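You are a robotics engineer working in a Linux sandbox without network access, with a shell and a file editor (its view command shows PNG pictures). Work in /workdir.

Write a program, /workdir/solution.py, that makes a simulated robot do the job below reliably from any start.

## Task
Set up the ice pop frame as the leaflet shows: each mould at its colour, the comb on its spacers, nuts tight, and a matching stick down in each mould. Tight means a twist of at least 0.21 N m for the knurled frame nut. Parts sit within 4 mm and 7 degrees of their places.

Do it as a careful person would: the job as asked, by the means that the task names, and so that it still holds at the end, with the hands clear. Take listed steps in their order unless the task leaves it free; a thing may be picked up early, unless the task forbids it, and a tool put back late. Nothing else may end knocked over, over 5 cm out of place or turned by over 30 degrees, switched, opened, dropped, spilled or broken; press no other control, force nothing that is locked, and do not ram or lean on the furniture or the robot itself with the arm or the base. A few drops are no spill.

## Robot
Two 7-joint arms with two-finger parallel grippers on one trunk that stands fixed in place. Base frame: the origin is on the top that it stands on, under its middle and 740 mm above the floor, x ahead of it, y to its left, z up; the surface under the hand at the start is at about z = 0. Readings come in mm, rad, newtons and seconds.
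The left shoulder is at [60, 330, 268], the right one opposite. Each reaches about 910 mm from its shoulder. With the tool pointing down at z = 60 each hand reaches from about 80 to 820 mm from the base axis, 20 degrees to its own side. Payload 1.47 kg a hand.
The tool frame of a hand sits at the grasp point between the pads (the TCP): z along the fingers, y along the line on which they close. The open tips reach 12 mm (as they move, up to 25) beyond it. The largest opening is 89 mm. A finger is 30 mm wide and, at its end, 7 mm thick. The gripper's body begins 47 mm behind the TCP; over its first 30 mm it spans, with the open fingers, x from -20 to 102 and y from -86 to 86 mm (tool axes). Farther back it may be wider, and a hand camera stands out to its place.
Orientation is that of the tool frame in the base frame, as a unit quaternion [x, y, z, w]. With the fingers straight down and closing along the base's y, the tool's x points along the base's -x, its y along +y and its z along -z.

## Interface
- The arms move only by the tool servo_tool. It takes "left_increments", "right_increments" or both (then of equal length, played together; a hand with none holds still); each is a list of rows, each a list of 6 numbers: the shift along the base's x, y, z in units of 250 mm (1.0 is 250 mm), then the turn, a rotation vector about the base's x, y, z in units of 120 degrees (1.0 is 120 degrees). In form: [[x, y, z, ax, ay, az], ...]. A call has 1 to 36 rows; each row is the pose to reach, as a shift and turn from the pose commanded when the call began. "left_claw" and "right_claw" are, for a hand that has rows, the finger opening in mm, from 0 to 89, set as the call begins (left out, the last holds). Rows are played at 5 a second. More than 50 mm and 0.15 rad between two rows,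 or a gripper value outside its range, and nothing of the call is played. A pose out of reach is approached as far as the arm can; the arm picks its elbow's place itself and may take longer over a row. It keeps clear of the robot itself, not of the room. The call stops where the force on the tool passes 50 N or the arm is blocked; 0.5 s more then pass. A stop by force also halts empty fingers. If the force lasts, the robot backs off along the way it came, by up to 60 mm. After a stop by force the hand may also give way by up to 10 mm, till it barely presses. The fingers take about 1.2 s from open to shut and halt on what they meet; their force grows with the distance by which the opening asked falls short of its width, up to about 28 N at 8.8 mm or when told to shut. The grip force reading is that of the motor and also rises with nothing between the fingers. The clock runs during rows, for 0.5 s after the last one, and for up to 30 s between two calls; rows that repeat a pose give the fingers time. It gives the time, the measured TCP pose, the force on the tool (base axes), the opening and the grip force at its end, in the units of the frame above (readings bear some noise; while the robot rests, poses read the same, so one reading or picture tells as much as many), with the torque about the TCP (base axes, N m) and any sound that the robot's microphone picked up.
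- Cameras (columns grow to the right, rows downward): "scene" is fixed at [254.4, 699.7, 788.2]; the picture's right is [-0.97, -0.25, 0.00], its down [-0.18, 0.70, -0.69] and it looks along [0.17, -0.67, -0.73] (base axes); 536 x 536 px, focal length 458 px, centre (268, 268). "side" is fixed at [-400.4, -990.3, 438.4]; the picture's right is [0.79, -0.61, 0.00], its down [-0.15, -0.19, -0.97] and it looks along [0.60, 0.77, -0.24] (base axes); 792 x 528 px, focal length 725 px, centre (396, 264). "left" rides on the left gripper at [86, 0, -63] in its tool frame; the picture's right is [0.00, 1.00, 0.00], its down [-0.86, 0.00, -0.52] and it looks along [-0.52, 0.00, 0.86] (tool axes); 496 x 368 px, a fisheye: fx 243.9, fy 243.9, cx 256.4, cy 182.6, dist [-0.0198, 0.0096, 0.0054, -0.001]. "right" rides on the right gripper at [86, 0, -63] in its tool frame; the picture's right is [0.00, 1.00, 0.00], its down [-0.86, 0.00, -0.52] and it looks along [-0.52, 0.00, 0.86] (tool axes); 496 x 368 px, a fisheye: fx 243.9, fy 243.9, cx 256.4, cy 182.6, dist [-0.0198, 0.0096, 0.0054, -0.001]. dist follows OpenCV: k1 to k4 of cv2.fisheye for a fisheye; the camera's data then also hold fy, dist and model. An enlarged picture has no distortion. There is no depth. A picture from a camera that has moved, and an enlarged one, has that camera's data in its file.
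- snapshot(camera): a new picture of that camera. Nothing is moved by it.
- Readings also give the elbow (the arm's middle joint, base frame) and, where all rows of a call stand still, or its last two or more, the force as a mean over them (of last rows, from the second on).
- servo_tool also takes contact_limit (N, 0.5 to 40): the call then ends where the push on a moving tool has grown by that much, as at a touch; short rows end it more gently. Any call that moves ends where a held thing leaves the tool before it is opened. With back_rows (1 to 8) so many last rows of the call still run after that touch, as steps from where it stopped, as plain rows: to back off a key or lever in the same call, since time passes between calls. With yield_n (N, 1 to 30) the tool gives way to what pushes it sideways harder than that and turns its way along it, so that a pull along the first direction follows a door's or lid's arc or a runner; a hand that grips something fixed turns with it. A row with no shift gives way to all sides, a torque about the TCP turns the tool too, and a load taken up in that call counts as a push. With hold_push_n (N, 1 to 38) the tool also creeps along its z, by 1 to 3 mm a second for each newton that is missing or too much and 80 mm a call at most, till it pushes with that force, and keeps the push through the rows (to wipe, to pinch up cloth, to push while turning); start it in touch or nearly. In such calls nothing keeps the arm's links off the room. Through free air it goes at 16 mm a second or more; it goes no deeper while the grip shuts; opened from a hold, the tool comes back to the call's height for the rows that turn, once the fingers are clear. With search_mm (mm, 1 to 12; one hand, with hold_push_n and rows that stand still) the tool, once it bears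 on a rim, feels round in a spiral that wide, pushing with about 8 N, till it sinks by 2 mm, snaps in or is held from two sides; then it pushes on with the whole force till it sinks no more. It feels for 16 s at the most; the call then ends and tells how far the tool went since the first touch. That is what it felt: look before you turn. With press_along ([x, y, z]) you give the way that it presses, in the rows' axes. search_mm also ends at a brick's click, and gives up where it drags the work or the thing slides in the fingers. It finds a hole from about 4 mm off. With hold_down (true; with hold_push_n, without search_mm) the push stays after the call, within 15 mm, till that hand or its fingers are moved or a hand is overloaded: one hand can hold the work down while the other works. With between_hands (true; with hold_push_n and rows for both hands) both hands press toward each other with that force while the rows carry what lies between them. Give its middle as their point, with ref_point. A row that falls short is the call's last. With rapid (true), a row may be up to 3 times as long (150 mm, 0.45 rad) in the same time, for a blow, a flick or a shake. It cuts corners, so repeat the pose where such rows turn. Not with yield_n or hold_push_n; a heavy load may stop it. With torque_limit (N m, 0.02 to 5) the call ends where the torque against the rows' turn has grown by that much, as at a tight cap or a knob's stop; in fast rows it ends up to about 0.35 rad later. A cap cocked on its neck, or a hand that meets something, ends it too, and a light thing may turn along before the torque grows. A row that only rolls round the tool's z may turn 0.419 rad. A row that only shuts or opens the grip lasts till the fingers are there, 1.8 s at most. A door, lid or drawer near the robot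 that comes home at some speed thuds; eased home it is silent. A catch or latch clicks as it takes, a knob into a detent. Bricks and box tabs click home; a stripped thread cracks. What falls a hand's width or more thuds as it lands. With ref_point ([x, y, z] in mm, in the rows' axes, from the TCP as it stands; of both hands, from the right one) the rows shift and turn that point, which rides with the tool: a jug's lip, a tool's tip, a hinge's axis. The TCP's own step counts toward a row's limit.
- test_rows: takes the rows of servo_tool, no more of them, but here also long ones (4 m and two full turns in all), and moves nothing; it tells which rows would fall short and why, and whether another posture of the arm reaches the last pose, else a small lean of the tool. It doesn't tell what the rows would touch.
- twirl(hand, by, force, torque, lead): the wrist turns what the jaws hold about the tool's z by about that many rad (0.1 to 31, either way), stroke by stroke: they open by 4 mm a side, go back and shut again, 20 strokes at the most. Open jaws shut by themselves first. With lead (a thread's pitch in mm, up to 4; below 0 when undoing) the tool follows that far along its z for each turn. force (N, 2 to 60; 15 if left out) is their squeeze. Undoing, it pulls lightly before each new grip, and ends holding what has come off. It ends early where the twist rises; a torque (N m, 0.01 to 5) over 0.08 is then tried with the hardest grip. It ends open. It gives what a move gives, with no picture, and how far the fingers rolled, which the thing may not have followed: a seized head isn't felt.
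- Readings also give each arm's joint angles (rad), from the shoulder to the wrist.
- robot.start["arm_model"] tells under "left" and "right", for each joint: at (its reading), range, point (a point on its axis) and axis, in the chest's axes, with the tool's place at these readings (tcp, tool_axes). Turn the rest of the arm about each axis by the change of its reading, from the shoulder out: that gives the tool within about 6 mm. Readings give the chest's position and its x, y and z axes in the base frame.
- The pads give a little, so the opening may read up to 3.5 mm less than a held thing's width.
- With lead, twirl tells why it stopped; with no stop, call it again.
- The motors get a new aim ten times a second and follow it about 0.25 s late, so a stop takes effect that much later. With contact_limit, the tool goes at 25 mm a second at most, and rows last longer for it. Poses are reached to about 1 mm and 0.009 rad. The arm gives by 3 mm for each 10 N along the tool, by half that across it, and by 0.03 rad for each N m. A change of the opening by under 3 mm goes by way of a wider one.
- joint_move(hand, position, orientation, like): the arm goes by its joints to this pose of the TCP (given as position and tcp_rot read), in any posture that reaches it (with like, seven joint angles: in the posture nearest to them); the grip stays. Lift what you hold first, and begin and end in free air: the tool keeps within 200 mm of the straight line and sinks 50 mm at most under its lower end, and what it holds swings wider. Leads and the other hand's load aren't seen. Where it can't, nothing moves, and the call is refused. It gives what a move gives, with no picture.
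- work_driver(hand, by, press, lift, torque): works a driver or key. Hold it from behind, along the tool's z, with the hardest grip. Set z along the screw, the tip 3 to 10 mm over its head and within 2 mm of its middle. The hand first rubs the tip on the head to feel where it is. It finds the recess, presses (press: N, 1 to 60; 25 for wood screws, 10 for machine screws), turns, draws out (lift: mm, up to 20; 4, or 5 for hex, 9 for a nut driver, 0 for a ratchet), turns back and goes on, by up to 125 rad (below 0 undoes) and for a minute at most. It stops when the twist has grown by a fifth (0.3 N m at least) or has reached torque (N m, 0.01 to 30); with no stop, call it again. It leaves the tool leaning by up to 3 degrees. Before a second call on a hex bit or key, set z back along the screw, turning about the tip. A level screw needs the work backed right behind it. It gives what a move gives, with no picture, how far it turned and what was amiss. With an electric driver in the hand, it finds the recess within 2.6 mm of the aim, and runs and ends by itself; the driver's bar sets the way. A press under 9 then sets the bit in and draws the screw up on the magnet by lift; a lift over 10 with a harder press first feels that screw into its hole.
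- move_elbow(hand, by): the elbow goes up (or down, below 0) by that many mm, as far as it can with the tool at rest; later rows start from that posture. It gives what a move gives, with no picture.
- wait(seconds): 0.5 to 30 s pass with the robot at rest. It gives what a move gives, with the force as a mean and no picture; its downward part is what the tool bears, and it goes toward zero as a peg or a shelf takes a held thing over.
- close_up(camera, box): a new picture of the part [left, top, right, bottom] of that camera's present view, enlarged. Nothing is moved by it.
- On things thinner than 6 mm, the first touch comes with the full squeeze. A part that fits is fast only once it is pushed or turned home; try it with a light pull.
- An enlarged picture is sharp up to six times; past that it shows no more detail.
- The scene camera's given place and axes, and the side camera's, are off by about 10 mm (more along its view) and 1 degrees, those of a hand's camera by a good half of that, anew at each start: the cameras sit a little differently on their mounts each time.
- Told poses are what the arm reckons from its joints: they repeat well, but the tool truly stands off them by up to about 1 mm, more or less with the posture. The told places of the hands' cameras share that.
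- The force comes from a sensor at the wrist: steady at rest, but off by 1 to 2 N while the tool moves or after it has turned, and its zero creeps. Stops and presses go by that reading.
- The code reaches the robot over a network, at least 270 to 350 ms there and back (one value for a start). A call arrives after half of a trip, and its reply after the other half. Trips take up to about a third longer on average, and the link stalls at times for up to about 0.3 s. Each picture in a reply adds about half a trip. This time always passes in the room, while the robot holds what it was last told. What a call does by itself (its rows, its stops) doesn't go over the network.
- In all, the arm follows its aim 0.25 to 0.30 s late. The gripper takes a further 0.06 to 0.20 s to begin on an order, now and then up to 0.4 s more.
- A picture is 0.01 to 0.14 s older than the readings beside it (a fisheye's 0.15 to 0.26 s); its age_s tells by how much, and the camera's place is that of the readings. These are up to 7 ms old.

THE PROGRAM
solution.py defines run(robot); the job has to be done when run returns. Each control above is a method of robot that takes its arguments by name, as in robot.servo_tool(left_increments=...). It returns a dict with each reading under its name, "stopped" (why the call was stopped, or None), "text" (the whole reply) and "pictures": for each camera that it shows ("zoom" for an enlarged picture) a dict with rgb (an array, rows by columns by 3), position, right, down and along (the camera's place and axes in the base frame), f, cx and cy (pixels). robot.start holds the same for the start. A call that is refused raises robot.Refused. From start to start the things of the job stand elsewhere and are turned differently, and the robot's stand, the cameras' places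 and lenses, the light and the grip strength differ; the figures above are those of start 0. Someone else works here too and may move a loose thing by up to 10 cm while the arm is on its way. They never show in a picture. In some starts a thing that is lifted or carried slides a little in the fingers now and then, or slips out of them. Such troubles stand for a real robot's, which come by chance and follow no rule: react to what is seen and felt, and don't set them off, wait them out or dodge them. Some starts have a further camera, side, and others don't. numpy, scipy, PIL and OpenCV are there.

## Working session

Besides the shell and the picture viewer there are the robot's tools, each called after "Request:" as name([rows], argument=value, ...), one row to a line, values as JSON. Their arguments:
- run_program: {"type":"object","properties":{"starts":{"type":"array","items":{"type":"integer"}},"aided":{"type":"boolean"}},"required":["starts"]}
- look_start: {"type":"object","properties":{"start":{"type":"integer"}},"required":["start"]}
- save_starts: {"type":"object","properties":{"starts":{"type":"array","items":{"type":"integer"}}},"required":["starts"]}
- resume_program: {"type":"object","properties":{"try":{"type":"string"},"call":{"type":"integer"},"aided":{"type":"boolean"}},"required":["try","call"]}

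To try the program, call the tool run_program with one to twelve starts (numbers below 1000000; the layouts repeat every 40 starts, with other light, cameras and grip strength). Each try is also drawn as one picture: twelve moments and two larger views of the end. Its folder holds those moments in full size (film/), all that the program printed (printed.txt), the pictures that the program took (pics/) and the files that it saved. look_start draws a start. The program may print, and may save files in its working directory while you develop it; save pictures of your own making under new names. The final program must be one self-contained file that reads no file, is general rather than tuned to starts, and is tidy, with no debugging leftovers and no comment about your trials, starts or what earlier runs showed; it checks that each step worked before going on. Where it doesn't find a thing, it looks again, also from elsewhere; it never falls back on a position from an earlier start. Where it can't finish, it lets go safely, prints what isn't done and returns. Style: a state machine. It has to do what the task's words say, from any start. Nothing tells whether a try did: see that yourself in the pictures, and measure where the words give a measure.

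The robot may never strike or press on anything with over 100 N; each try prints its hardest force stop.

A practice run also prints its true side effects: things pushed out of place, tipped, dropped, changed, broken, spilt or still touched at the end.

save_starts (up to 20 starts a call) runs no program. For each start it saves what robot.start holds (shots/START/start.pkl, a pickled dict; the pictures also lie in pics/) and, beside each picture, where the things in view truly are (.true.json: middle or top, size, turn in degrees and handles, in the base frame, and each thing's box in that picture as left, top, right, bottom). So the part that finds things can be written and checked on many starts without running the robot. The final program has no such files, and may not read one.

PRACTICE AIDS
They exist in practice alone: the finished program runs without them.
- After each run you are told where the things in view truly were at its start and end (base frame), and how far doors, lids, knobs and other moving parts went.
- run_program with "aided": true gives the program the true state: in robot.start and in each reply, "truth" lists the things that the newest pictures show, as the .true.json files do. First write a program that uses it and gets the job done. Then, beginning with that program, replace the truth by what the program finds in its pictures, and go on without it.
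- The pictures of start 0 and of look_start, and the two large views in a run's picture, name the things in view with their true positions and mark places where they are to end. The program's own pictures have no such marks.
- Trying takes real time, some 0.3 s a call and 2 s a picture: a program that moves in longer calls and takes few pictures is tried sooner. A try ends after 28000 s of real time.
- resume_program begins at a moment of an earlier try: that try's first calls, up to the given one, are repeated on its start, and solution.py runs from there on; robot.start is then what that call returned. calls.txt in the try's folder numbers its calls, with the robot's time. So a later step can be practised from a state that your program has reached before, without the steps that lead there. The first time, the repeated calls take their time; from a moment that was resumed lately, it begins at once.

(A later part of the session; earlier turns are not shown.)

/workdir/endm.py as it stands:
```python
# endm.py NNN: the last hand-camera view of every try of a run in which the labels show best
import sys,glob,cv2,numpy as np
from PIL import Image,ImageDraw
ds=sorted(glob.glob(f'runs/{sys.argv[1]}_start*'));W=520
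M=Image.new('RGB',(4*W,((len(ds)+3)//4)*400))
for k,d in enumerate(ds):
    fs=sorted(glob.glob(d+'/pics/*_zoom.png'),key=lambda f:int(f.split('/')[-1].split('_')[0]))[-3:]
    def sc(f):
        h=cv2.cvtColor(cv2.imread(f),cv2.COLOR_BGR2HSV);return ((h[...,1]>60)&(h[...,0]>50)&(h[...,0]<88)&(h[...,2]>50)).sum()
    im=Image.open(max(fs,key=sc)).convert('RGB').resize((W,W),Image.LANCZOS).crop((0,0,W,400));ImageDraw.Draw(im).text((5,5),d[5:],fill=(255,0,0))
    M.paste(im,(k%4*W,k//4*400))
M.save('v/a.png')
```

Request:
run_program(starts=[639,679,600,601,602,603,604,605,606,607,608,609])

```text
start 639: the program ran to its end; ended at 1120 s after 511 calls; force stops 0; side effects: none; picture: runs/059_start639/film.png
truly, at the start (base frame, mm): ice pop frame middle [399.0, -231.0, 65.0], turned -102.0 degrees; orange pop mould middle [391.0, 96.0, 50.0], turned -75.0 degrees; pink pop mould middle [323.0, 16.0, 50.0], turned -75.0 degrees; green pop mould middle [292.0, 132.0, 50.0], turned -75.0 degrees; orange pop mould middle [308.0, 74.0, 50.0], turned -75.0 degrees; green pop mould middle [406.0, 38.0, 50.0], turned -75.0 degrees; pink pop mould middle [375.0, 154.0, 50.0], turned -75.0 degrees; orange pop stick middle [272.0, -588.0, 62.0], turned -94.0 degrees; pink pop stick middle [335.0, -544.0, 62.0], turned -94.0 degrees; green pop stick middle [332.0, -592.0, 62.0], turned -94.0 degrees; orange pop stick middle [338.0, -496.0, 62.0], turned -94.0 degrees; green pop stick middle [278.0, -492.0, 62.0], turned -94.0 degrees; pink pop stick middle [275.0, -540.0, 62.0], turned -94.0 degrees; stick comb middle [239.0, -250.0, 6.0], turned -87.0 degrees; spacer middle [108.0, -103.0, 11.0], turned 126.0 degrees; spacer middle [118.0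, -412.0, 11.0], turned 115.0 degrees
truly, at the end (base frame, mm): ice pop frame middle [399.0, -231.0, 65.0], turned -102.0 degrees; orange pop mould middle [425.0, -113.0, 52.0], turned -102.0 degrees; pink pop mould middle [376.0, -348.0, 52.0], turned -101.0 degrees; green pop mould middle [405.0, -208.0, 52.0], turned -102.0 degrees; orange pop mould middle [396.0, -255.0, 52.0], turned -102.0 degrees; green pop mould middle [385.0, -302.0, 52.0], turned -102.0 degrees; pink pop mould middle [415.0, -161.0, 52.0], turned -102.0 degrees; orange pop stick middle [395.0, -256.0, 96.0], turned -102.0 degrees; pink pop stick middle [415.0, -161.0, 96.0], turned -102.0 degrees; green pop stick middle [386.0, -303.0, 96.0], turned -102.0 degrees; orange pop stick middle [425.0, -115.0, 96.0], turned -102.0 degrees; green pop stick middle [405.0, -209.0, 96.0], turned -102.0 degrees; pink pop stick middle [377.0, -349.0, 96.0], turned -102.0 degrees; stick comb middle [401.0, -232.0, 108.0], turned -102.0 degrees; spacer middle [434.0, -65.0, 91.0], turned 95.0 degrees; spacer middle [366.0, -398.0, 91.0], turned 103.0 degrees
Trouble in 'carry': the green mould slipped out of the fingers
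The frame is set up.

start 679: the program ran to its end; ended at 988 s after 427 calls; force stops 0; side effects: none; picture: runs/059_start679/film.png
truly, at the start (base frame, mm): ice pop frame middle [399.0, -231.0, 65.0], turned -102.0 degrees; orange pop mould middle [391.0, 96.0, 50.0], turned -75.0 degrees; pink pop mould middle [323.0, 16.0, 50.0], turned -75.0 degrees; green pop mould middle [292.0, 132.0, 50.0], turned -75.0 degrees; orange pop mould middle [308.0, 74.0, 50.0], turned -75.0 degrees; green pop mould middle [406.0, 38.0, 50.0], turned -75.0 degrees; pink pop mould middle [375.0, 154.0, 50.0], turned -75.0 degrees; orange pop stick middle [272.0, -588.0, 62.0], turned -94.0 degrees; pink pop stick middle [335.0, -544.0, 62.0], turned -94.0 degrees; green pop stick middle [332.0, -592.0, 62.0], turned -94.0 degrees; orange pop stick middle [338.0, -496.0, 62.0], turned -94.0 degrees; green pop stick middle [278.0, -492.0, 62.0], turned -94.0 degrees; pink pop stick middle [275.0, -540.0, 62.0], turned -94.0 degrees; stick comb middle [239.0, -250.0, 6.0], turned -87.0 degrees; spacer middle [108.0, -103.0, 11.0], turned 126.0 degrees; spacer middle [118.0, -412.0, 11.0], turned 115.0 degrees
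truly, at the end (base frame, mm): ice pop frame middle [399.0, -231.0, 65.0], turned -102.0 degrees; orange pop mould middle [424.0, -114.0, 52.0], turned -102.0 degrees; pink pop mould middle [376.0, -349.0, 52.0], turned -102.0 degrees; green pop mould middle [405.0, -208.0, 52.0], turned -102.0 degrees; orange pop mould middle [395.0, -256.0, 52.0], turned -102.0 degrees; green pop mould middle [386.0, -302.0, 52.0], turned -102.0 degrees; pink pop mould middle [415.0, -161.0, 52.0], turned -102.0 degrees; orange pop stick middle [395.0, -256.0, 96.0], turned -102.0 degrees; pink pop stick middle [415.0, -162.0, 96.0], turned -102.0 degrees; green pop stick middle [385.0, -303.0, 96.0], turned -102.0 degrees; orange pop stick middle [425.0, -115.0, 96.0], turned -102.0 degrees; green pop stick middle [405.0, -209.0, 96.0], turned -102.0 degrees; pink pop stick middle [376.0, -350.0, 96.0], turned -102.0 degrees; stick comb middle [400.0, -232.0, 108.0], turned -102.0 degrees; spacer middle [435.0, -65.0, 91.0], turned 149.0 degrees; spacer middle [366.0, -398.0, 91.0], turned 85.0 degrees
The frame is set up.

start 600: the program ran to its end; ended at 1030 s after 451 calls; force stops 0; side effects: none; picture: runs/059_start600/film.png
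truly, at the start (base frame, mm): ice pop frame middle [396.0, -80.0, 65.0], turned -102.0 degrees; orange pop mould middle [505.0, 233.0, 42.0], turned 9.0 degrees; pink pop mould middle [317.0, 175.0, 50.0], turned -90.0 degrees; green pop mould middle [283.0, 400.0, 13.0], turned -83.0 degrees; orange pop mould middle [317.0, 235.0, 50.0], turned -90.0 degrees; green pop mould middle [403.0, 175.0, 50.0], turned -90.0 degrees; pink pop mould middle [587.0, 281.0, 42.0], turned 158.0 degrees; orange pop stick middle [357.0, -421.0, 62.0], turned -96.0 degrees; pink pop stick middle [421.0, -380.0, 62.0], turned -96.0 degrees; green pop stick middle [416.0, -428.0, 62.0], turned -96.0 degrees; orange pop stick middle [427.0, -332.0, 62.0], turned -96.0 degrees; green pop stick middle [367.0, -326.0, 62.0], turned -96.0 degrees; pink pop stick middle [362.0, -373.0, 62.0], turned -96.0 degrees; stick comb middle [203.0, -82.0, 6.0], turned -86.0 degrees; spacer middle [230.0, 174.0, 11.0], turned -50.0 degrees; spacer middle [274.0, -170.0, 11.0], turned -34.0 degrees
truly, at the end (base frame, mm): ice pop frame middle [396.0, -80.0, 65.0], turned -102.0 degrees; orange pop mould middle [422.0, 38.0, 52.0], turned 78.0 degrees; pink pop mould middle [373.0, -197.0, 52.0], turned -102.0 degrees; green pop mould middle [402.0, -56.0, 52.0], turned 78.0 degrees; orange pop mould middle [393.0, -103.0, 52.0], turned -102.0 degrees; green pop mould middle [383.0, -151.0, 52.0], turned -102.0 degrees; pink pop mould middle [412.0, -10.0, 52.0], turned 78.0 degrees; orange pop stick middle [392.0, -103.0, 96.0], turned -102.0 degrees; pink pop stick middle [412.0, -9.0, 96.0], turned -102.0 degrees; green pop stick middle [382.0, -150.0, 96.0], turned -102.0 degrees; orange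 pop stick middle [422.0, 37.0, 96.0], turned -102.0 degrees; green pop stick middle [401.0, -56.0, 96.0], turned -102.0 degrees; pink pop stick middle [372.0, -197.0, 96.0], turned -102.0 degrees; stick comb middle [397.0, -80.0, 108.0], turned -102.0 degrees; spacer middle [432.0, 87.0, 91.0], turned -41.0 degrees; spacer middle [363.0, -246.0, 91.0], turned -13.0 degrees
Trouble in 'carry': the right hand would fall short
The frame is set up.

start 601: the program ran to its end; ended at 973 s after 408 calls; force stops 0; side effects: none; picture: runs/059_start601/film.png
truly, at the start (base frame, mm): ice pop frame middle [370.0, 38.0, 65.0], turned -81.0 degrees; orange pop mould middle [403.0, 335.0, 50.0], turned -90.0 degrees; pink pop mould middle [317.0, 275.0, 50.0], turned -90.0 degrees; green pop mould middle [216.0, 362.0, 42.0], turned 17.0 degrees; orange pop mould middle [317.0, 335.0, 50.0], turned -90.0 degrees; green pop mould middle [403.0, 275.0, 50.0], turned -90.0 degrees; pink pop mould middle [416.0, 486.0, 42.0], turned 177.0 degrees; orange pop stick middle [353.0, -348.0, 62.0], turned -79.0 degrees; pink pop stick middle [403.0, -289.0, 62.0], turned -79.0 degrees; green pop stick middle [412.0, -336.0, 62.0], turned -79.0 degrees; orange pop stick middle [393.0, -242.0, 62.0], turned -79.0 degrees; green pop stick middle [334.0, -254.0, 62.0], turned -79.0 degrees; pink pop stick middle [344.0, -301.0, 62.0], turned -79.0 degrees; stick comb middle [252.0, 1.0, 6.0], turned -92.0 degrees; spacer middle [183.0, 129.0, 11.0], turned 16.0 degrees; spacer middle [168.0, -256.0, 11.0], turned -73.0 degrees
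truly, at the end (base frame, mm): ice pop frame middle [370.0, 38.0, 65.0], turned -81.0 degrees; orange pop mould middle [376.0, 14.0, 52.0], turned -81.0 degrees; pink pop mould middle [390.0, -81.0, 52.0], turned -81.0 degrees; green pop mould middle [368.0, 62.0, 52.0], turned 99.0 degrees; orange pop mould middle [353.0, 156.0, 52.0], turned -81.0 degrees; green pop mould middle [383.0, -34.0, 52.0], turned -81.0 degrees; pink pop mould middle [361.0, 109.0, 52.0], turned 99.0 degrees; orange pop stick middle [376.0, 15.0, 96.0], turned -81.0 degrees; pink pop stick middle [361.0, 110.0, 96.0], turned -81.0 degrees; green pop stick middle [383.0, -32.0, 96.0], turned -81.0 degrees; orange pop stick middle [354.0, 157.0, 96.0], turned -81.0 degrees; green pop stick middle [368.0, 62.0, 96.0], turned -81.0 degrees; pink pop stick middle [390.0, -80.0, 96.0], turned -81.0 degrees; stick comb middle [372.0, 38.0, 108.0], turned -81.0 degrees; spacer middle [345.0, 206.0, 91.0], turned 52.0 degrees; spacer middle [398.0, -130.0, 91.0], turned -34.0 degrees
The frame is set up.

start 602: the program ran to its end; ended at 1087 s after 481 calls; force stops 0; side effects: none; picture: runs/059_start602/film.png
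truly, at the start (base frame, mm): ice pop frame middle [391.0, 76.0, 65.0], turned -102.0 degrees; orange pop mould middle [403.0, 385.0, 50.0], turned -90.0 degrees; pink pop mould middle [237.0, 302.0, 13.0], turned -172.0 degrees; green pop mould middle [205.0, 551.0, 42.0], turned 178.0 degrees; orange pop mould middle [317.0, 385.0, 50.0], turned -90.0 degrees; green pop mould middle [403.0, 325.0, 50.0], turned -90.0 degrees; pink pop mould middle [563.0, 405.0, 42.0], turned -6.0 degrees; orange pop stick middle [290.0, -299.0, 62.0], turned -77.0 degrees; pink pop stick middle [337.0, -238.0, 62.0], turned -77.0 degrees; green pop stick middle [348.0, -285.0, 62.0], turned -77.0 degrees; orange pop stick middle [326.0, -191.0, 62.0], turned -77.0 degrees; green pop stick middle [267.0, -205.0, 62.0], turned -77.0 degrees; pink pop stick middle [278.0, -252.0, 62.0], turned -77.0 degrees; stick comb middle [243.0, 64.0, 6.0], turned -90.0 degrees; spacer middle [187.0, 186.0, 11.0], turned -70.0 degrees; spacer middle [122.0, -42.0, 11.0], turned -140.0 degrees
truly, at the end (base frame, mm): ice pop frame middle [391.0, 76.0, 65.0], turned -102.0 degrees; orange pop mould middle [416.0, 193.0, 52.0], turned -102.0 degrees; pink pop mould middle [368.0, -41.0, 52.0], turned 78.0 degrees; green pop mould middle [397.0, 100.0, 52.0], turned 78.0 degrees; orange pop mould middle [388.0, 52.0, 52.0], turned -102.0 degrees; green pop mould middle [378.0, 5.0, 52.0], turned -102.0 degrees; pink pop mould middle [407.0, 147.0, 52.0], turned 79.0 degrees; orange pop stick middle [388.0, 53.0, 96.0], turned -102.0 degrees; pink pop stick middle [408.0, 147.0, 96.0], turned -101.0 degrees; green pop stick middle [378.0, 6.0, 96.0], turned -102.0 degrees; orange pop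 stick middle [417.0, 194.0, 96.0], turned -102.0 degrees; green pop stick middle [398.0, 100.0, 96.0], turned -101.0 degrees; pink pop stick middle [369.0, -41.0, 96.0], turned -102.0 degrees; stick comb middle [393.0, 76.0, 108.0], turned -102.0 degrees; spacer middle [426.0, 243.0, 91.0], turned -93.0 degrees; spacer middle [357.0, -90.0, 91.0], turned -174.0 degrees
Trouble in 'carry': the right hand would fall short
The frame is set up.

start 603: the program ran to its end; ended at 1038 s after 444 calls; force stops 0; side effects: none; picture: runs/059_start603/film.png
truly, at the start (base frame, mm): ice pop frame middle [354.0, 170.0, 65.0], turned -90.0 degrees; orange pop mould middle [582.0, 463.0, 13.0], turned -17.0 degrees; pink pop mould middle [412.0, 461.0, 50.0], turned -100.0 degrees; green pop mould middle [432.0, 579.0, 50.0], turned -100.0 degrees; orange pop mould middle [422.0, 520.0, 50.0], turned -100.0 degrees; green pop mould middle [451.0, 287.0, 42.0], turned 43.0 degrees; pink pop mould middle [638.0, 601.0, 13.0], turned -147.0 degrees; orange pop stick middle [401.0, -204.0, 62.0], turned -92.0 degrees; pink pop stick middle [462.0, -158.0, 62.0], turned -92.0 degrees; green pop stick middle [461.0, -206.0, 62.0], turned -92.0 degrees; orange pop stick middle [464.0, -110.0, 62.0], turned -92.0 degrees; green pop stick middle [404.0, -108.0, 62.0], turned -92.0 degrees; pink pop stick middle [402.0, -156.0, 62.0], turned -92.0 degrees; stick comb middle [187.0, 141.0, 6.0], turned -99.0 degrees; spacer middle [201.0, 417.0, 11.0], turned 30.0 degrees; spacer middle [326.0, -77.0, 11.0], turned 117.0 degrees
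truly, at the end (base frame, mm): ice pop frame middle [354.0, 170.0, 65.0], turned -90.0 degrees; orange pop mould middle [355.0, 146.0, 52.0], turned -90.0 degrees; pink pop mould middle [355.0, 50.0, 52.0], turned -90.0 degrees; green pop mould middle [355.0, 194.0, 52.0], turned -90.0 degrees; orange pop mould middle [354.0, 290.0, 52.0], turned -90.0 degrees; green pop mould middle [355.0, 99.0, 52.0], turned 90.0 degrees; pink pop mould middle [355.0, 242.0, 52.0], turned 90.0 degrees; orange pop stick middle [354.0, 146.0, 96.0], turned -90.0 degrees; pink pop stick middle [355.0, 50.0, 96.0], turned -90.0 degrees; green pop stick middle [355.0, 98.0, 96.0], turned -90.0 degrees; orange pop stick middle [355.0, 290.0, 96.0], turned -90.0 degrees; green pop stick middle [354.0, 193.0, 96.0], turned -90.0 degrees; pink pop stick middle [354.0, 241.0, 96.0], turned -90.0 degrees; stick comb middle [355.0, 170.0, 108.0], turned -90.0 degrees; spacer middle [354.0, 341.0, 91.0], turned -3.0 degrees; spacer middle [355.0, 1.0, 91.0], turned 101.0 degrees
The frame is set up.

start 604: the program ran to its end; ended at 1031 s after 435 calls; force stops 0; side effects: none; picture: runs/059_start604/film.png
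truly, at the start (base frame, mm): ice pop frame middle [351.0, -19.0, 65.0], turned -95.0 degrees; orange pop mould middle [604.0, 225.0, 42.0], turned -30.0 degrees; pink pop mould middle [317.0, 225.0, 50.0], turned -90.0 degrees; green pop mould middle [281.0, 414.0, 42.0], turned -55.0 degrees; orange pop mould middle [317.0, 285.0, 50.0], turned -90.0 degrees; green pop mould middle [507.0, 199.0, 42.0], turned 71.0 degrees; pink pop mould middle [388.0, 451.0, 42.0], turned -31.0 degrees; orange pop stick middle [322.0, -400.0, 62.0], turned -101.0 degrees; pink pop stick middle [390.0, -365.0, 62.0], turned -101.0 degrees; green pop stick middle [380.0, -412.0, 62.0], turned -101.0 degrees; orange pop stick middle [399.0, -318.0, 62.0], turned -101.0 degrees; green pop stick middle [340.0, -306.0, 62.0], turned -101.0 degrees; pink pop stick middle [331.0, -353.0, 62.0], turned -101.0 degrees; stick comb middle [214.0, -14.0, 6.0], turned -102.0 degrees; spacer middle [118.0, 157.0, 11.0], turned -55.0 degrees; spacer middle [73.0, -175.0, 11.0], turned -171.0 degrees
truly, at the end (base frame, mm): ice pop frame middle [351.0, -19.0, 65.0], turned -95.0 degrees; orange pop mould middle [350.0, -43.0, 52.0], turned -95.0 degrees; pink pop mould middle [342.0, -139.0, 52.0], turned -95.0 degrees; green pop mould middle [354.0, 5.0, 52.0], turned -95.0 degrees; orange pop mould middle [363.0, 100.0, 52.0], turned -95.0 degrees; green pop mould middle [347.0, -91.0, 52.0], turned 85.0 degrees; pink pop mould middle [358.0, 52.0, 52.0], turned -95.0 degrees; orange pop stick middle [350.0, -42.0, 96.0], turned -95.0 degrees; pink pop stick middle [342.0, -138.0, 96.0], turned -95.0 degrees; green pop stick middle [346.0, -90.0, 96.0], turned -95.0 degrees; orange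 pop stick middle [362.0, 101.0, 96.0], turned -95.0 degrees; green pop stick middle [354.0, 6.0, 96.0], turned -95.0 degrees; pink pop stick middle [358.0, 54.0, 96.0], turned -95.0 degrees; stick comb middle [352.0, -18.0, 108.0], turned -95.0 degrees; spacer middle [367.0, 151.0, 91.0], turned -101.0 degrees; spacer middle [338.0, -188.0, 91.0], turned -126.0 degrees
The frame is set up.

start 605: the program ran to its end; ended at 1226 s after 532 calls; force stops 0; side effects: none; picture: runs/059_start605/film.png
truly, at the start (base frame, mm): ice pop frame middle [307.0, 120.0, 65.0], turned -143.0 degrees; orange pop mould middle [559.0, 360.0, 50.0], turned -131.0 degrees; pink pop mould middle [455.0, 371.0, 50.0], turned -131.0 degrees; green pop mould middle [642.0, 502.0, 42.0], turned 83.0 degrees; orange pop mould middle [495.0, 416.0, 50.0], turned -131.0 degrees; green pop mould middle [520.0, 315.0, 50.0], turned -131.0 degrees; pink pop mould middle [674.0, 268.0, 42.0], turned -142.0 degrees; orange pop stick middle [69.0, -173.0, 62.0], turned -118.0 degrees; pink pop stick middle [144.0, -159.0, 62.0], turned -118.0 degrees; green pop stick middle [121.0, -201.0, 62.0], turned -118.0 degrees; orange pop stick middle [167.0, -117.0, 62.0], turned -118.0 degrees; green pop stick middle [114.0, -88.0, 62.0], turned -118.0 degrees; pink pop stick middle [92.0, -130.0, 62.0], turned -118.0 degrees; stick comb middle [236.0, 202.0, 6.0], turned -134.0 degrees; spacer middle [375.0, 462.0, 11.0], turned 35.0 degrees; spacer middle [-4.0, 153.0, 11.0], turned 28.0 degrees
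truly, at the end (base frame, mm): ice pop frame middle [307.0, 120.0, 65.0], turned -143.0 degrees; orange pop mould middle [403.0, 191.0, 52.0], turned -143.0 degrees; pink pop mould middle [212.0, 47.0, 52.0], turned -143.0 degrees; green pop mould middle [327.0, 134.0, 52.0], turned 37.0 degrees; orange pop mould middle [288.0, 105.0, 52.0], turned -143.0 degrees; green pop mould middle [250.0, 76.0, 52.0], turned -143.0 degrees; pink pop mould middle [366.0, 163.0, 52.0], turned -143.0 degrees; orange pop stick middle [290.0, 106.0, 96.0], turned -143.0 degrees; pink pop stick middle [366.0, 163.0, 96.0], turned -143.0 degrees; green pop stick middle [252.0, 77.0, 96.0], turned -143.0 degrees; orange pop stick middle [404.0, 193.0, 96.0], turned -143.0 degrees; green pop stick middle [328.0, 134.0, 96.0], turned -143.0 degrees; pink pop stick middle [213.0, 47.0, 96.0], turned -143.0 degrees; stick comb middle [309.0, 120.0, 108.0], turned -143.0 degrees; spacer middle [444.0, 222.0, 91.0], turned 30.0 degrees; spacer middle [172.0, 18.0, 91.0], turned 63.0 degrees
Trouble in 'approach': the yellow nut isn't where it was
The frame is set up.

start 606: the program ran to its end; ended at 1059 s after 465 calls; force stops 0; side effects: none; picture: runs/059_start606/film.png
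truly, at the start (base frame, mm): ice pop frame middle [360.0, 18.0, 65.0], turned 99.0 degrees; orange pop mould middle [459.0, 346.0, 50.0], turned -124.0 degrees; pink pop mould middle [354.0, 345.0, 50.0], turned -124.0 degrees; green pop mould middle [161.0, 434.0, 42.0], turned 153.0 degrees; orange pop mould middle [388.0, 394.0, 50.0], turned -124.0 degrees; green pop mould middle [387.0, 249.0, 37.0], turned -111.0 degrees; pink pop mould middle [493.0, 395.0, 50.0], turned -124.0 degrees; orange pop stick middle [373.0, -344.0, 62.0], turned -81.0 degrees; pink pop stick middle [425.0, -287.0, 62.0], turned -81.0 degrees; green pop stick middle [433.0, -335.0, 62.0], turned -81.0 degrees; orange pop stick middle [417.0, -240.0, 62.0], turned -81.0 degrees; green pop stick middle [358.0, -250.0, 62.0], turned -81.0 degrees; pink pop stick middle [365.0, -297.0, 62.0], turned -81.0 degrees; stick comb middle [224.0, -24.0, 6.0], turned 92.0 degrees; spacer middle [158.0, 115.0, 11.0], turned -71.0 degrees; spacer middle [242.0, -284.0, 11.0], turned 92.0 degrees
truly, at the end (base frame, mm): ice pop frame middle [360.0, 18.0, 65.0], turned 99.0 degrees; orange pop mould middle [378.0, -100.0, 52.0], turned -81.0 degrees; pink pop mould middle [370.0, -54.0, 52.0], turned -81.0 degrees; green pop mould middle [347.0, 89.0, 52.0], turned 99.0 degrees; orange pop mould middle [355.0, 41.0, 52.0], turned -81.0 degrees; green pop mould middle [363.0, -5.0, 52.0], turned -81.0 degrees; pink pop mould middle [340.0, 136.0, 52.0], turned -81.0 degrees; orange pop stick middle [379.0, -99.0, 96.0], turned -81.0 degrees; pink pop stick middle [370.0, -52.0, 96.0], turned -81.0 degrees; green pop stick middle [363.0, -4.0, 96.0], turned -81.0 degrees; orange pop stick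 middle [356.0, 43.0, 96.0], turned -81.0 degrees; green pop stick middle [348.0, 89.0, 96.0], turned -81.0 degrees; pink pop stick middle [340.0, 138.0, 96.0], turned -81.0 degrees; stick comb middle [359.0, 19.0, 108.0], turned 99.0 degrees; spacer middle [331.0, 185.0, 91.0], turned -37.0 degrees; spacer middle [386.0, -150.0, 91.0], turned 81.0 degrees
Trouble in 'carry': the left hand would fall short
The frame is set up.

start 607: the program ran to its end; ended at 1046 s after 440 calls; force stops 0; side effects: none; picture: runs/059_start607/film.png
truly, at the start (base frame, mm): ice pop frame middle [361.0, 0.0, 65.0], turned 95.0 degrees; orange pop mould middle [386.0, 313.0, 50.0], turned -89.0 degrees; pink pop mould middle [301.0, 253.0, 50.0], turned -89.0 degrees; green pop mould middle [253.0, 511.0, 42.0], turned 33.0 degrees; orange pop mould middle [300.0, 313.0, 50.0], turned -89.0 degrees; green pop mould middle [387.0, 253.0, 50.0], turned -89.0 degrees; pink pop mould middle [371.0, 453.0, 42.0], turned 112.0 degrees; orange pop stick middle [385.0, -336.0, 62.0], turned -94.0 degrees; pink pop stick middle [448.0, -292.0, 62.0], turned -94.0 degrees; green pop stick middle [445.0, -340.0, 62.0], turned -94.0 degrees; orange pop stick middle [451.0, -244.0, 62.0], turned -94.0 degrees; green pop stick middle [391.0, -241.0, 62.0], turned -94.0 degrees; pink pop stick middle [388.0, -289.0, 62.0], turned -94.0 degrees; stick comb middle [250.0, 20.0, 6.0], turned -90.0 degrees; spacer middle [200.0, 175.0, 11.0], turned 148.0 degrees; spacer middle [193.0, -32.0, 11.0], turned 157.0 degrees
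truly, at the end (base frame, mm): ice pop frame middle [361.0, 0.0, 65.0], turned 95.0 degrees; orange pop mould middle [370.0, -120.0, 52.0], turned -85.0 degrees; pink pop mould middle [366.0, -73.0, 52.0], turned -85.0 degrees; green pop mould middle [354.0, 72.0, 52.0], turned 95.0 degrees; orange pop mould middle [358.0, 23.0, 52.0], turned -85.0 degrees; green pop mould middle [362.0, -25.0, 52.0], turned -85.0 degrees; pink pop mould middle [349.0, 119.0, 52.0], turned 95.0 degrees; orange pop stick middle [371.0, -120.0, 96.0], turned -85.0 degrees; pink pop stick middle [367.0, -72.0, 96.0], turned -85.0 degrees; green pop stick middle [361.0, -26.0, 96.0], turned -85.0 degrees; orange pop stick middle [357.0, 23.0, 96.0], turned -85.0 degrees; green pop stick middle [354.0, 71.0, 96.0], turned -85.0 degrees; pink pop stick middle [350.0, 119.0, 96.0], turned -85.0 degrees; stick comb middle [360.0, -1.0, 108.0], turned 95.0 degrees; spacer middle [345.0, 170.0, 91.0], turned 125.0 degrees; spacer middle [374.0, -170.0, 91.0], turned 149.0 degrees
The frame is set up.

start 608: the program ran to its end; ended at 996 s after 424 calls; force stops 0; side effects: none; picture: runs/059_start608/film.png
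truly, at the start (base frame, mm): ice pop frame middle [324.0, -23.0, 65.0], turned -78.0 degrees; orange pop mould middle [555.0, 270.0, 42.0], turned -113.0 degrees; pink pop mould middle [317.0, 225.0, 50.0], turned -90.0 degrees; green pop mould middle [378.0, 453.0, 42.0], turned -47.0 degrees; orange pop mould middle [317.0, 285.0, 50.0], turned -90.0 degrees; green pop mould middle [403.0, 225.0, 50.0], turned -90.0 degrees; pink pop mould middle [562.0, 361.0, 42.0], turned 13.0 degrees; orange pop stick middle [297.0, -401.0, 62.0], turned -116.0 degrees; pink pop stick middle [372.0, -384.0, 62.0], turned -116.0 degrees; green pop stick middle [351.0, -427.0, 62.0], turned -116.0 degrees; orange pop stick middle [393.0, -341.0, 62.0], turned -116.0 degrees; green pop stick middle [339.0, -314.0, 62.0], turned -116.0 degrees; pink pop stick middle [318.0, -358.0, 62.0], turned -116.0 degrees; stick comb middle [151.0, 49.0, 6.0], turned -84.0 degrees; spacer middle [220.0, 223.0, 11.0], turned -50.0 degrees; spacer middle [200.0, -306.0, 11.0], turned 135.0 degrees
truly, at the end (base frame, mm): ice pop frame middle [324.0, -23.0, 65.0], turned -78.0 degrees; orange pop mould middle [330.0, -47.0, 52.0], turned -78.0 degrees; pink pop mould middle [351.0, -141.0, 52.0], turned -78.0 degrees; green pop mould middle [320.0, 0.0, 52.0], turned -78.0 degrees; orange pop mould middle [300.0, 94.0, 52.0], turned -78.0 degrees; green pop mould middle [341.0, -94.0, 52.0], turned -78.0 degrees; pink pop mould middle [310.0, 47.0, 52.0], turned -78.0 degrees; orange pop stick middle [331.0, -47.0, 96.0], turned -78.0 degrees; pink pop stick middle [352.0, -140.0, 96.0], turned -76.0 degrees; green pop stick middle [341.0, -93.0, 96.0], turned -77.0 degrees; orange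 pop stick middle [299.0, 93.0, 96.0], turned -77.0 degrees; green pop stick middle [320.0, 1.0, 96.0], turned -78.0 degrees; pink pop stick middle [310.0, 47.0, 96.0], turned -78.0 degrees; stick comb middle [326.0, -23.0, 108.0], turned -78.0 degrees; spacer middle [289.0, 143.0, 91.0], turned -69.0 degrees; spacer middle [361.0, -189.0, 91.0], turned 121.0 degrees
The frame is set up.

start 609: the program ran to its end; ended at 1022 s after 437 calls; force stops 0; side effects: none; picture: runs/059_start609/film.png
truly, at the start (base frame, mm): ice pop frame middle [395.0, 35.0, 65.0], turned -83.0 degrees; orange pop mould middle [403.0, 335.0, 50.0], turned -90.0 degrees; pink pop mould middle [201.0, 223.0, 13.0], turned 13.0 degrees; green pop mould middle [317.0, 395.0, 50.0], turned -90.0 degrees; orange pop mould middle [317.0, 335.0, 50.0], turned -90.0 degrees; green pop mould middle [403.0, 275.0, 50.0], turned -90.0 degrees; pink pop mould middle [503.0, 372.0, 42.0], turned 34.0 degrees; orange pop stick middle [356.0, -347.0, 62.0], turned -115.0 degrees; pink pop stick middle [431.0, -330.0, 62.0], turned -115.0 degrees; green pop stick middle [410.0, -373.0, 62.0], turned -115.0 degrees; orange pop stick middle [451.0, -286.0, 62.0], turned -115.0 degrees; green pop stick middle [397.0, -261.0, 62.0], turned -115.0 degrees; pink pop stick middle [377.0, -304.0, 62.0], turned -115.0 degrees; stick comb middle [231.0, 11.0, 6.0], turned -93.0 degrees; spacer middle [47.0, 159.0, 11.0], turned -70.0 degrees; spacer middle [87.0, -52.0, 11.0], turned 87.0 degrees
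truly, at the end (base frame, mm): ice pop frame middle [395.0, 35.0, 65.0], turned -83.0 degrees; orange pop mould middle [399.0, 11.0, 52.0], turned -83.0 degrees; pink pop mould middle [410.0, -84.0, 52.0], turned -83.0 degrees; green pop mould middle [393.0, 59.0, 52.0], turned -83.0 degrees; orange pop mould middle [381.0, 154.0, 52.0], turned -83.0 degrees; green pop mould middle [405.0, -36.0, 52.0], turned -83.0 degrees; pink pop mould middle [387.0, 106.0, 52.0], turned 97.0 degrees; orange pop stick middle [398.0, 11.0, 96.0], turned -83.0 degrees; pink pop stick middle [410.0, -83.0, 96.0], turned -83.0 degrees; green pop stick middle [404.0, -36.0, 96.0], turned -83.0 degrees; orange pop stick middle [381.0, 154.0, 96.0], turned -83.0 degrees; green pop stick middle [393.0, 59.0, 96.0], turned -83.0 degrees; pink pop stick middle [387.0, 107.0, 96.0], turned -83.0 degrees; stick comb middle [396.0, 36.0, 108.0], turned -83.0 degrees; spacer middle [375.0, 204.0, 91.0], turned -128.0 degrees; spacer middle [417.0, -133.0, 91.0], turned 31.0 degrees
The frame is set up.
```

```bash
cd /workdir && python3 endm.py 059 && md5sum solution.py bak/final_059.py
```

```text
cc7a46e6412a00a6d255adae86acc625  solution.py
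cc7a46e6412a00a6d255adae86acc625  bak/final_059.py
```

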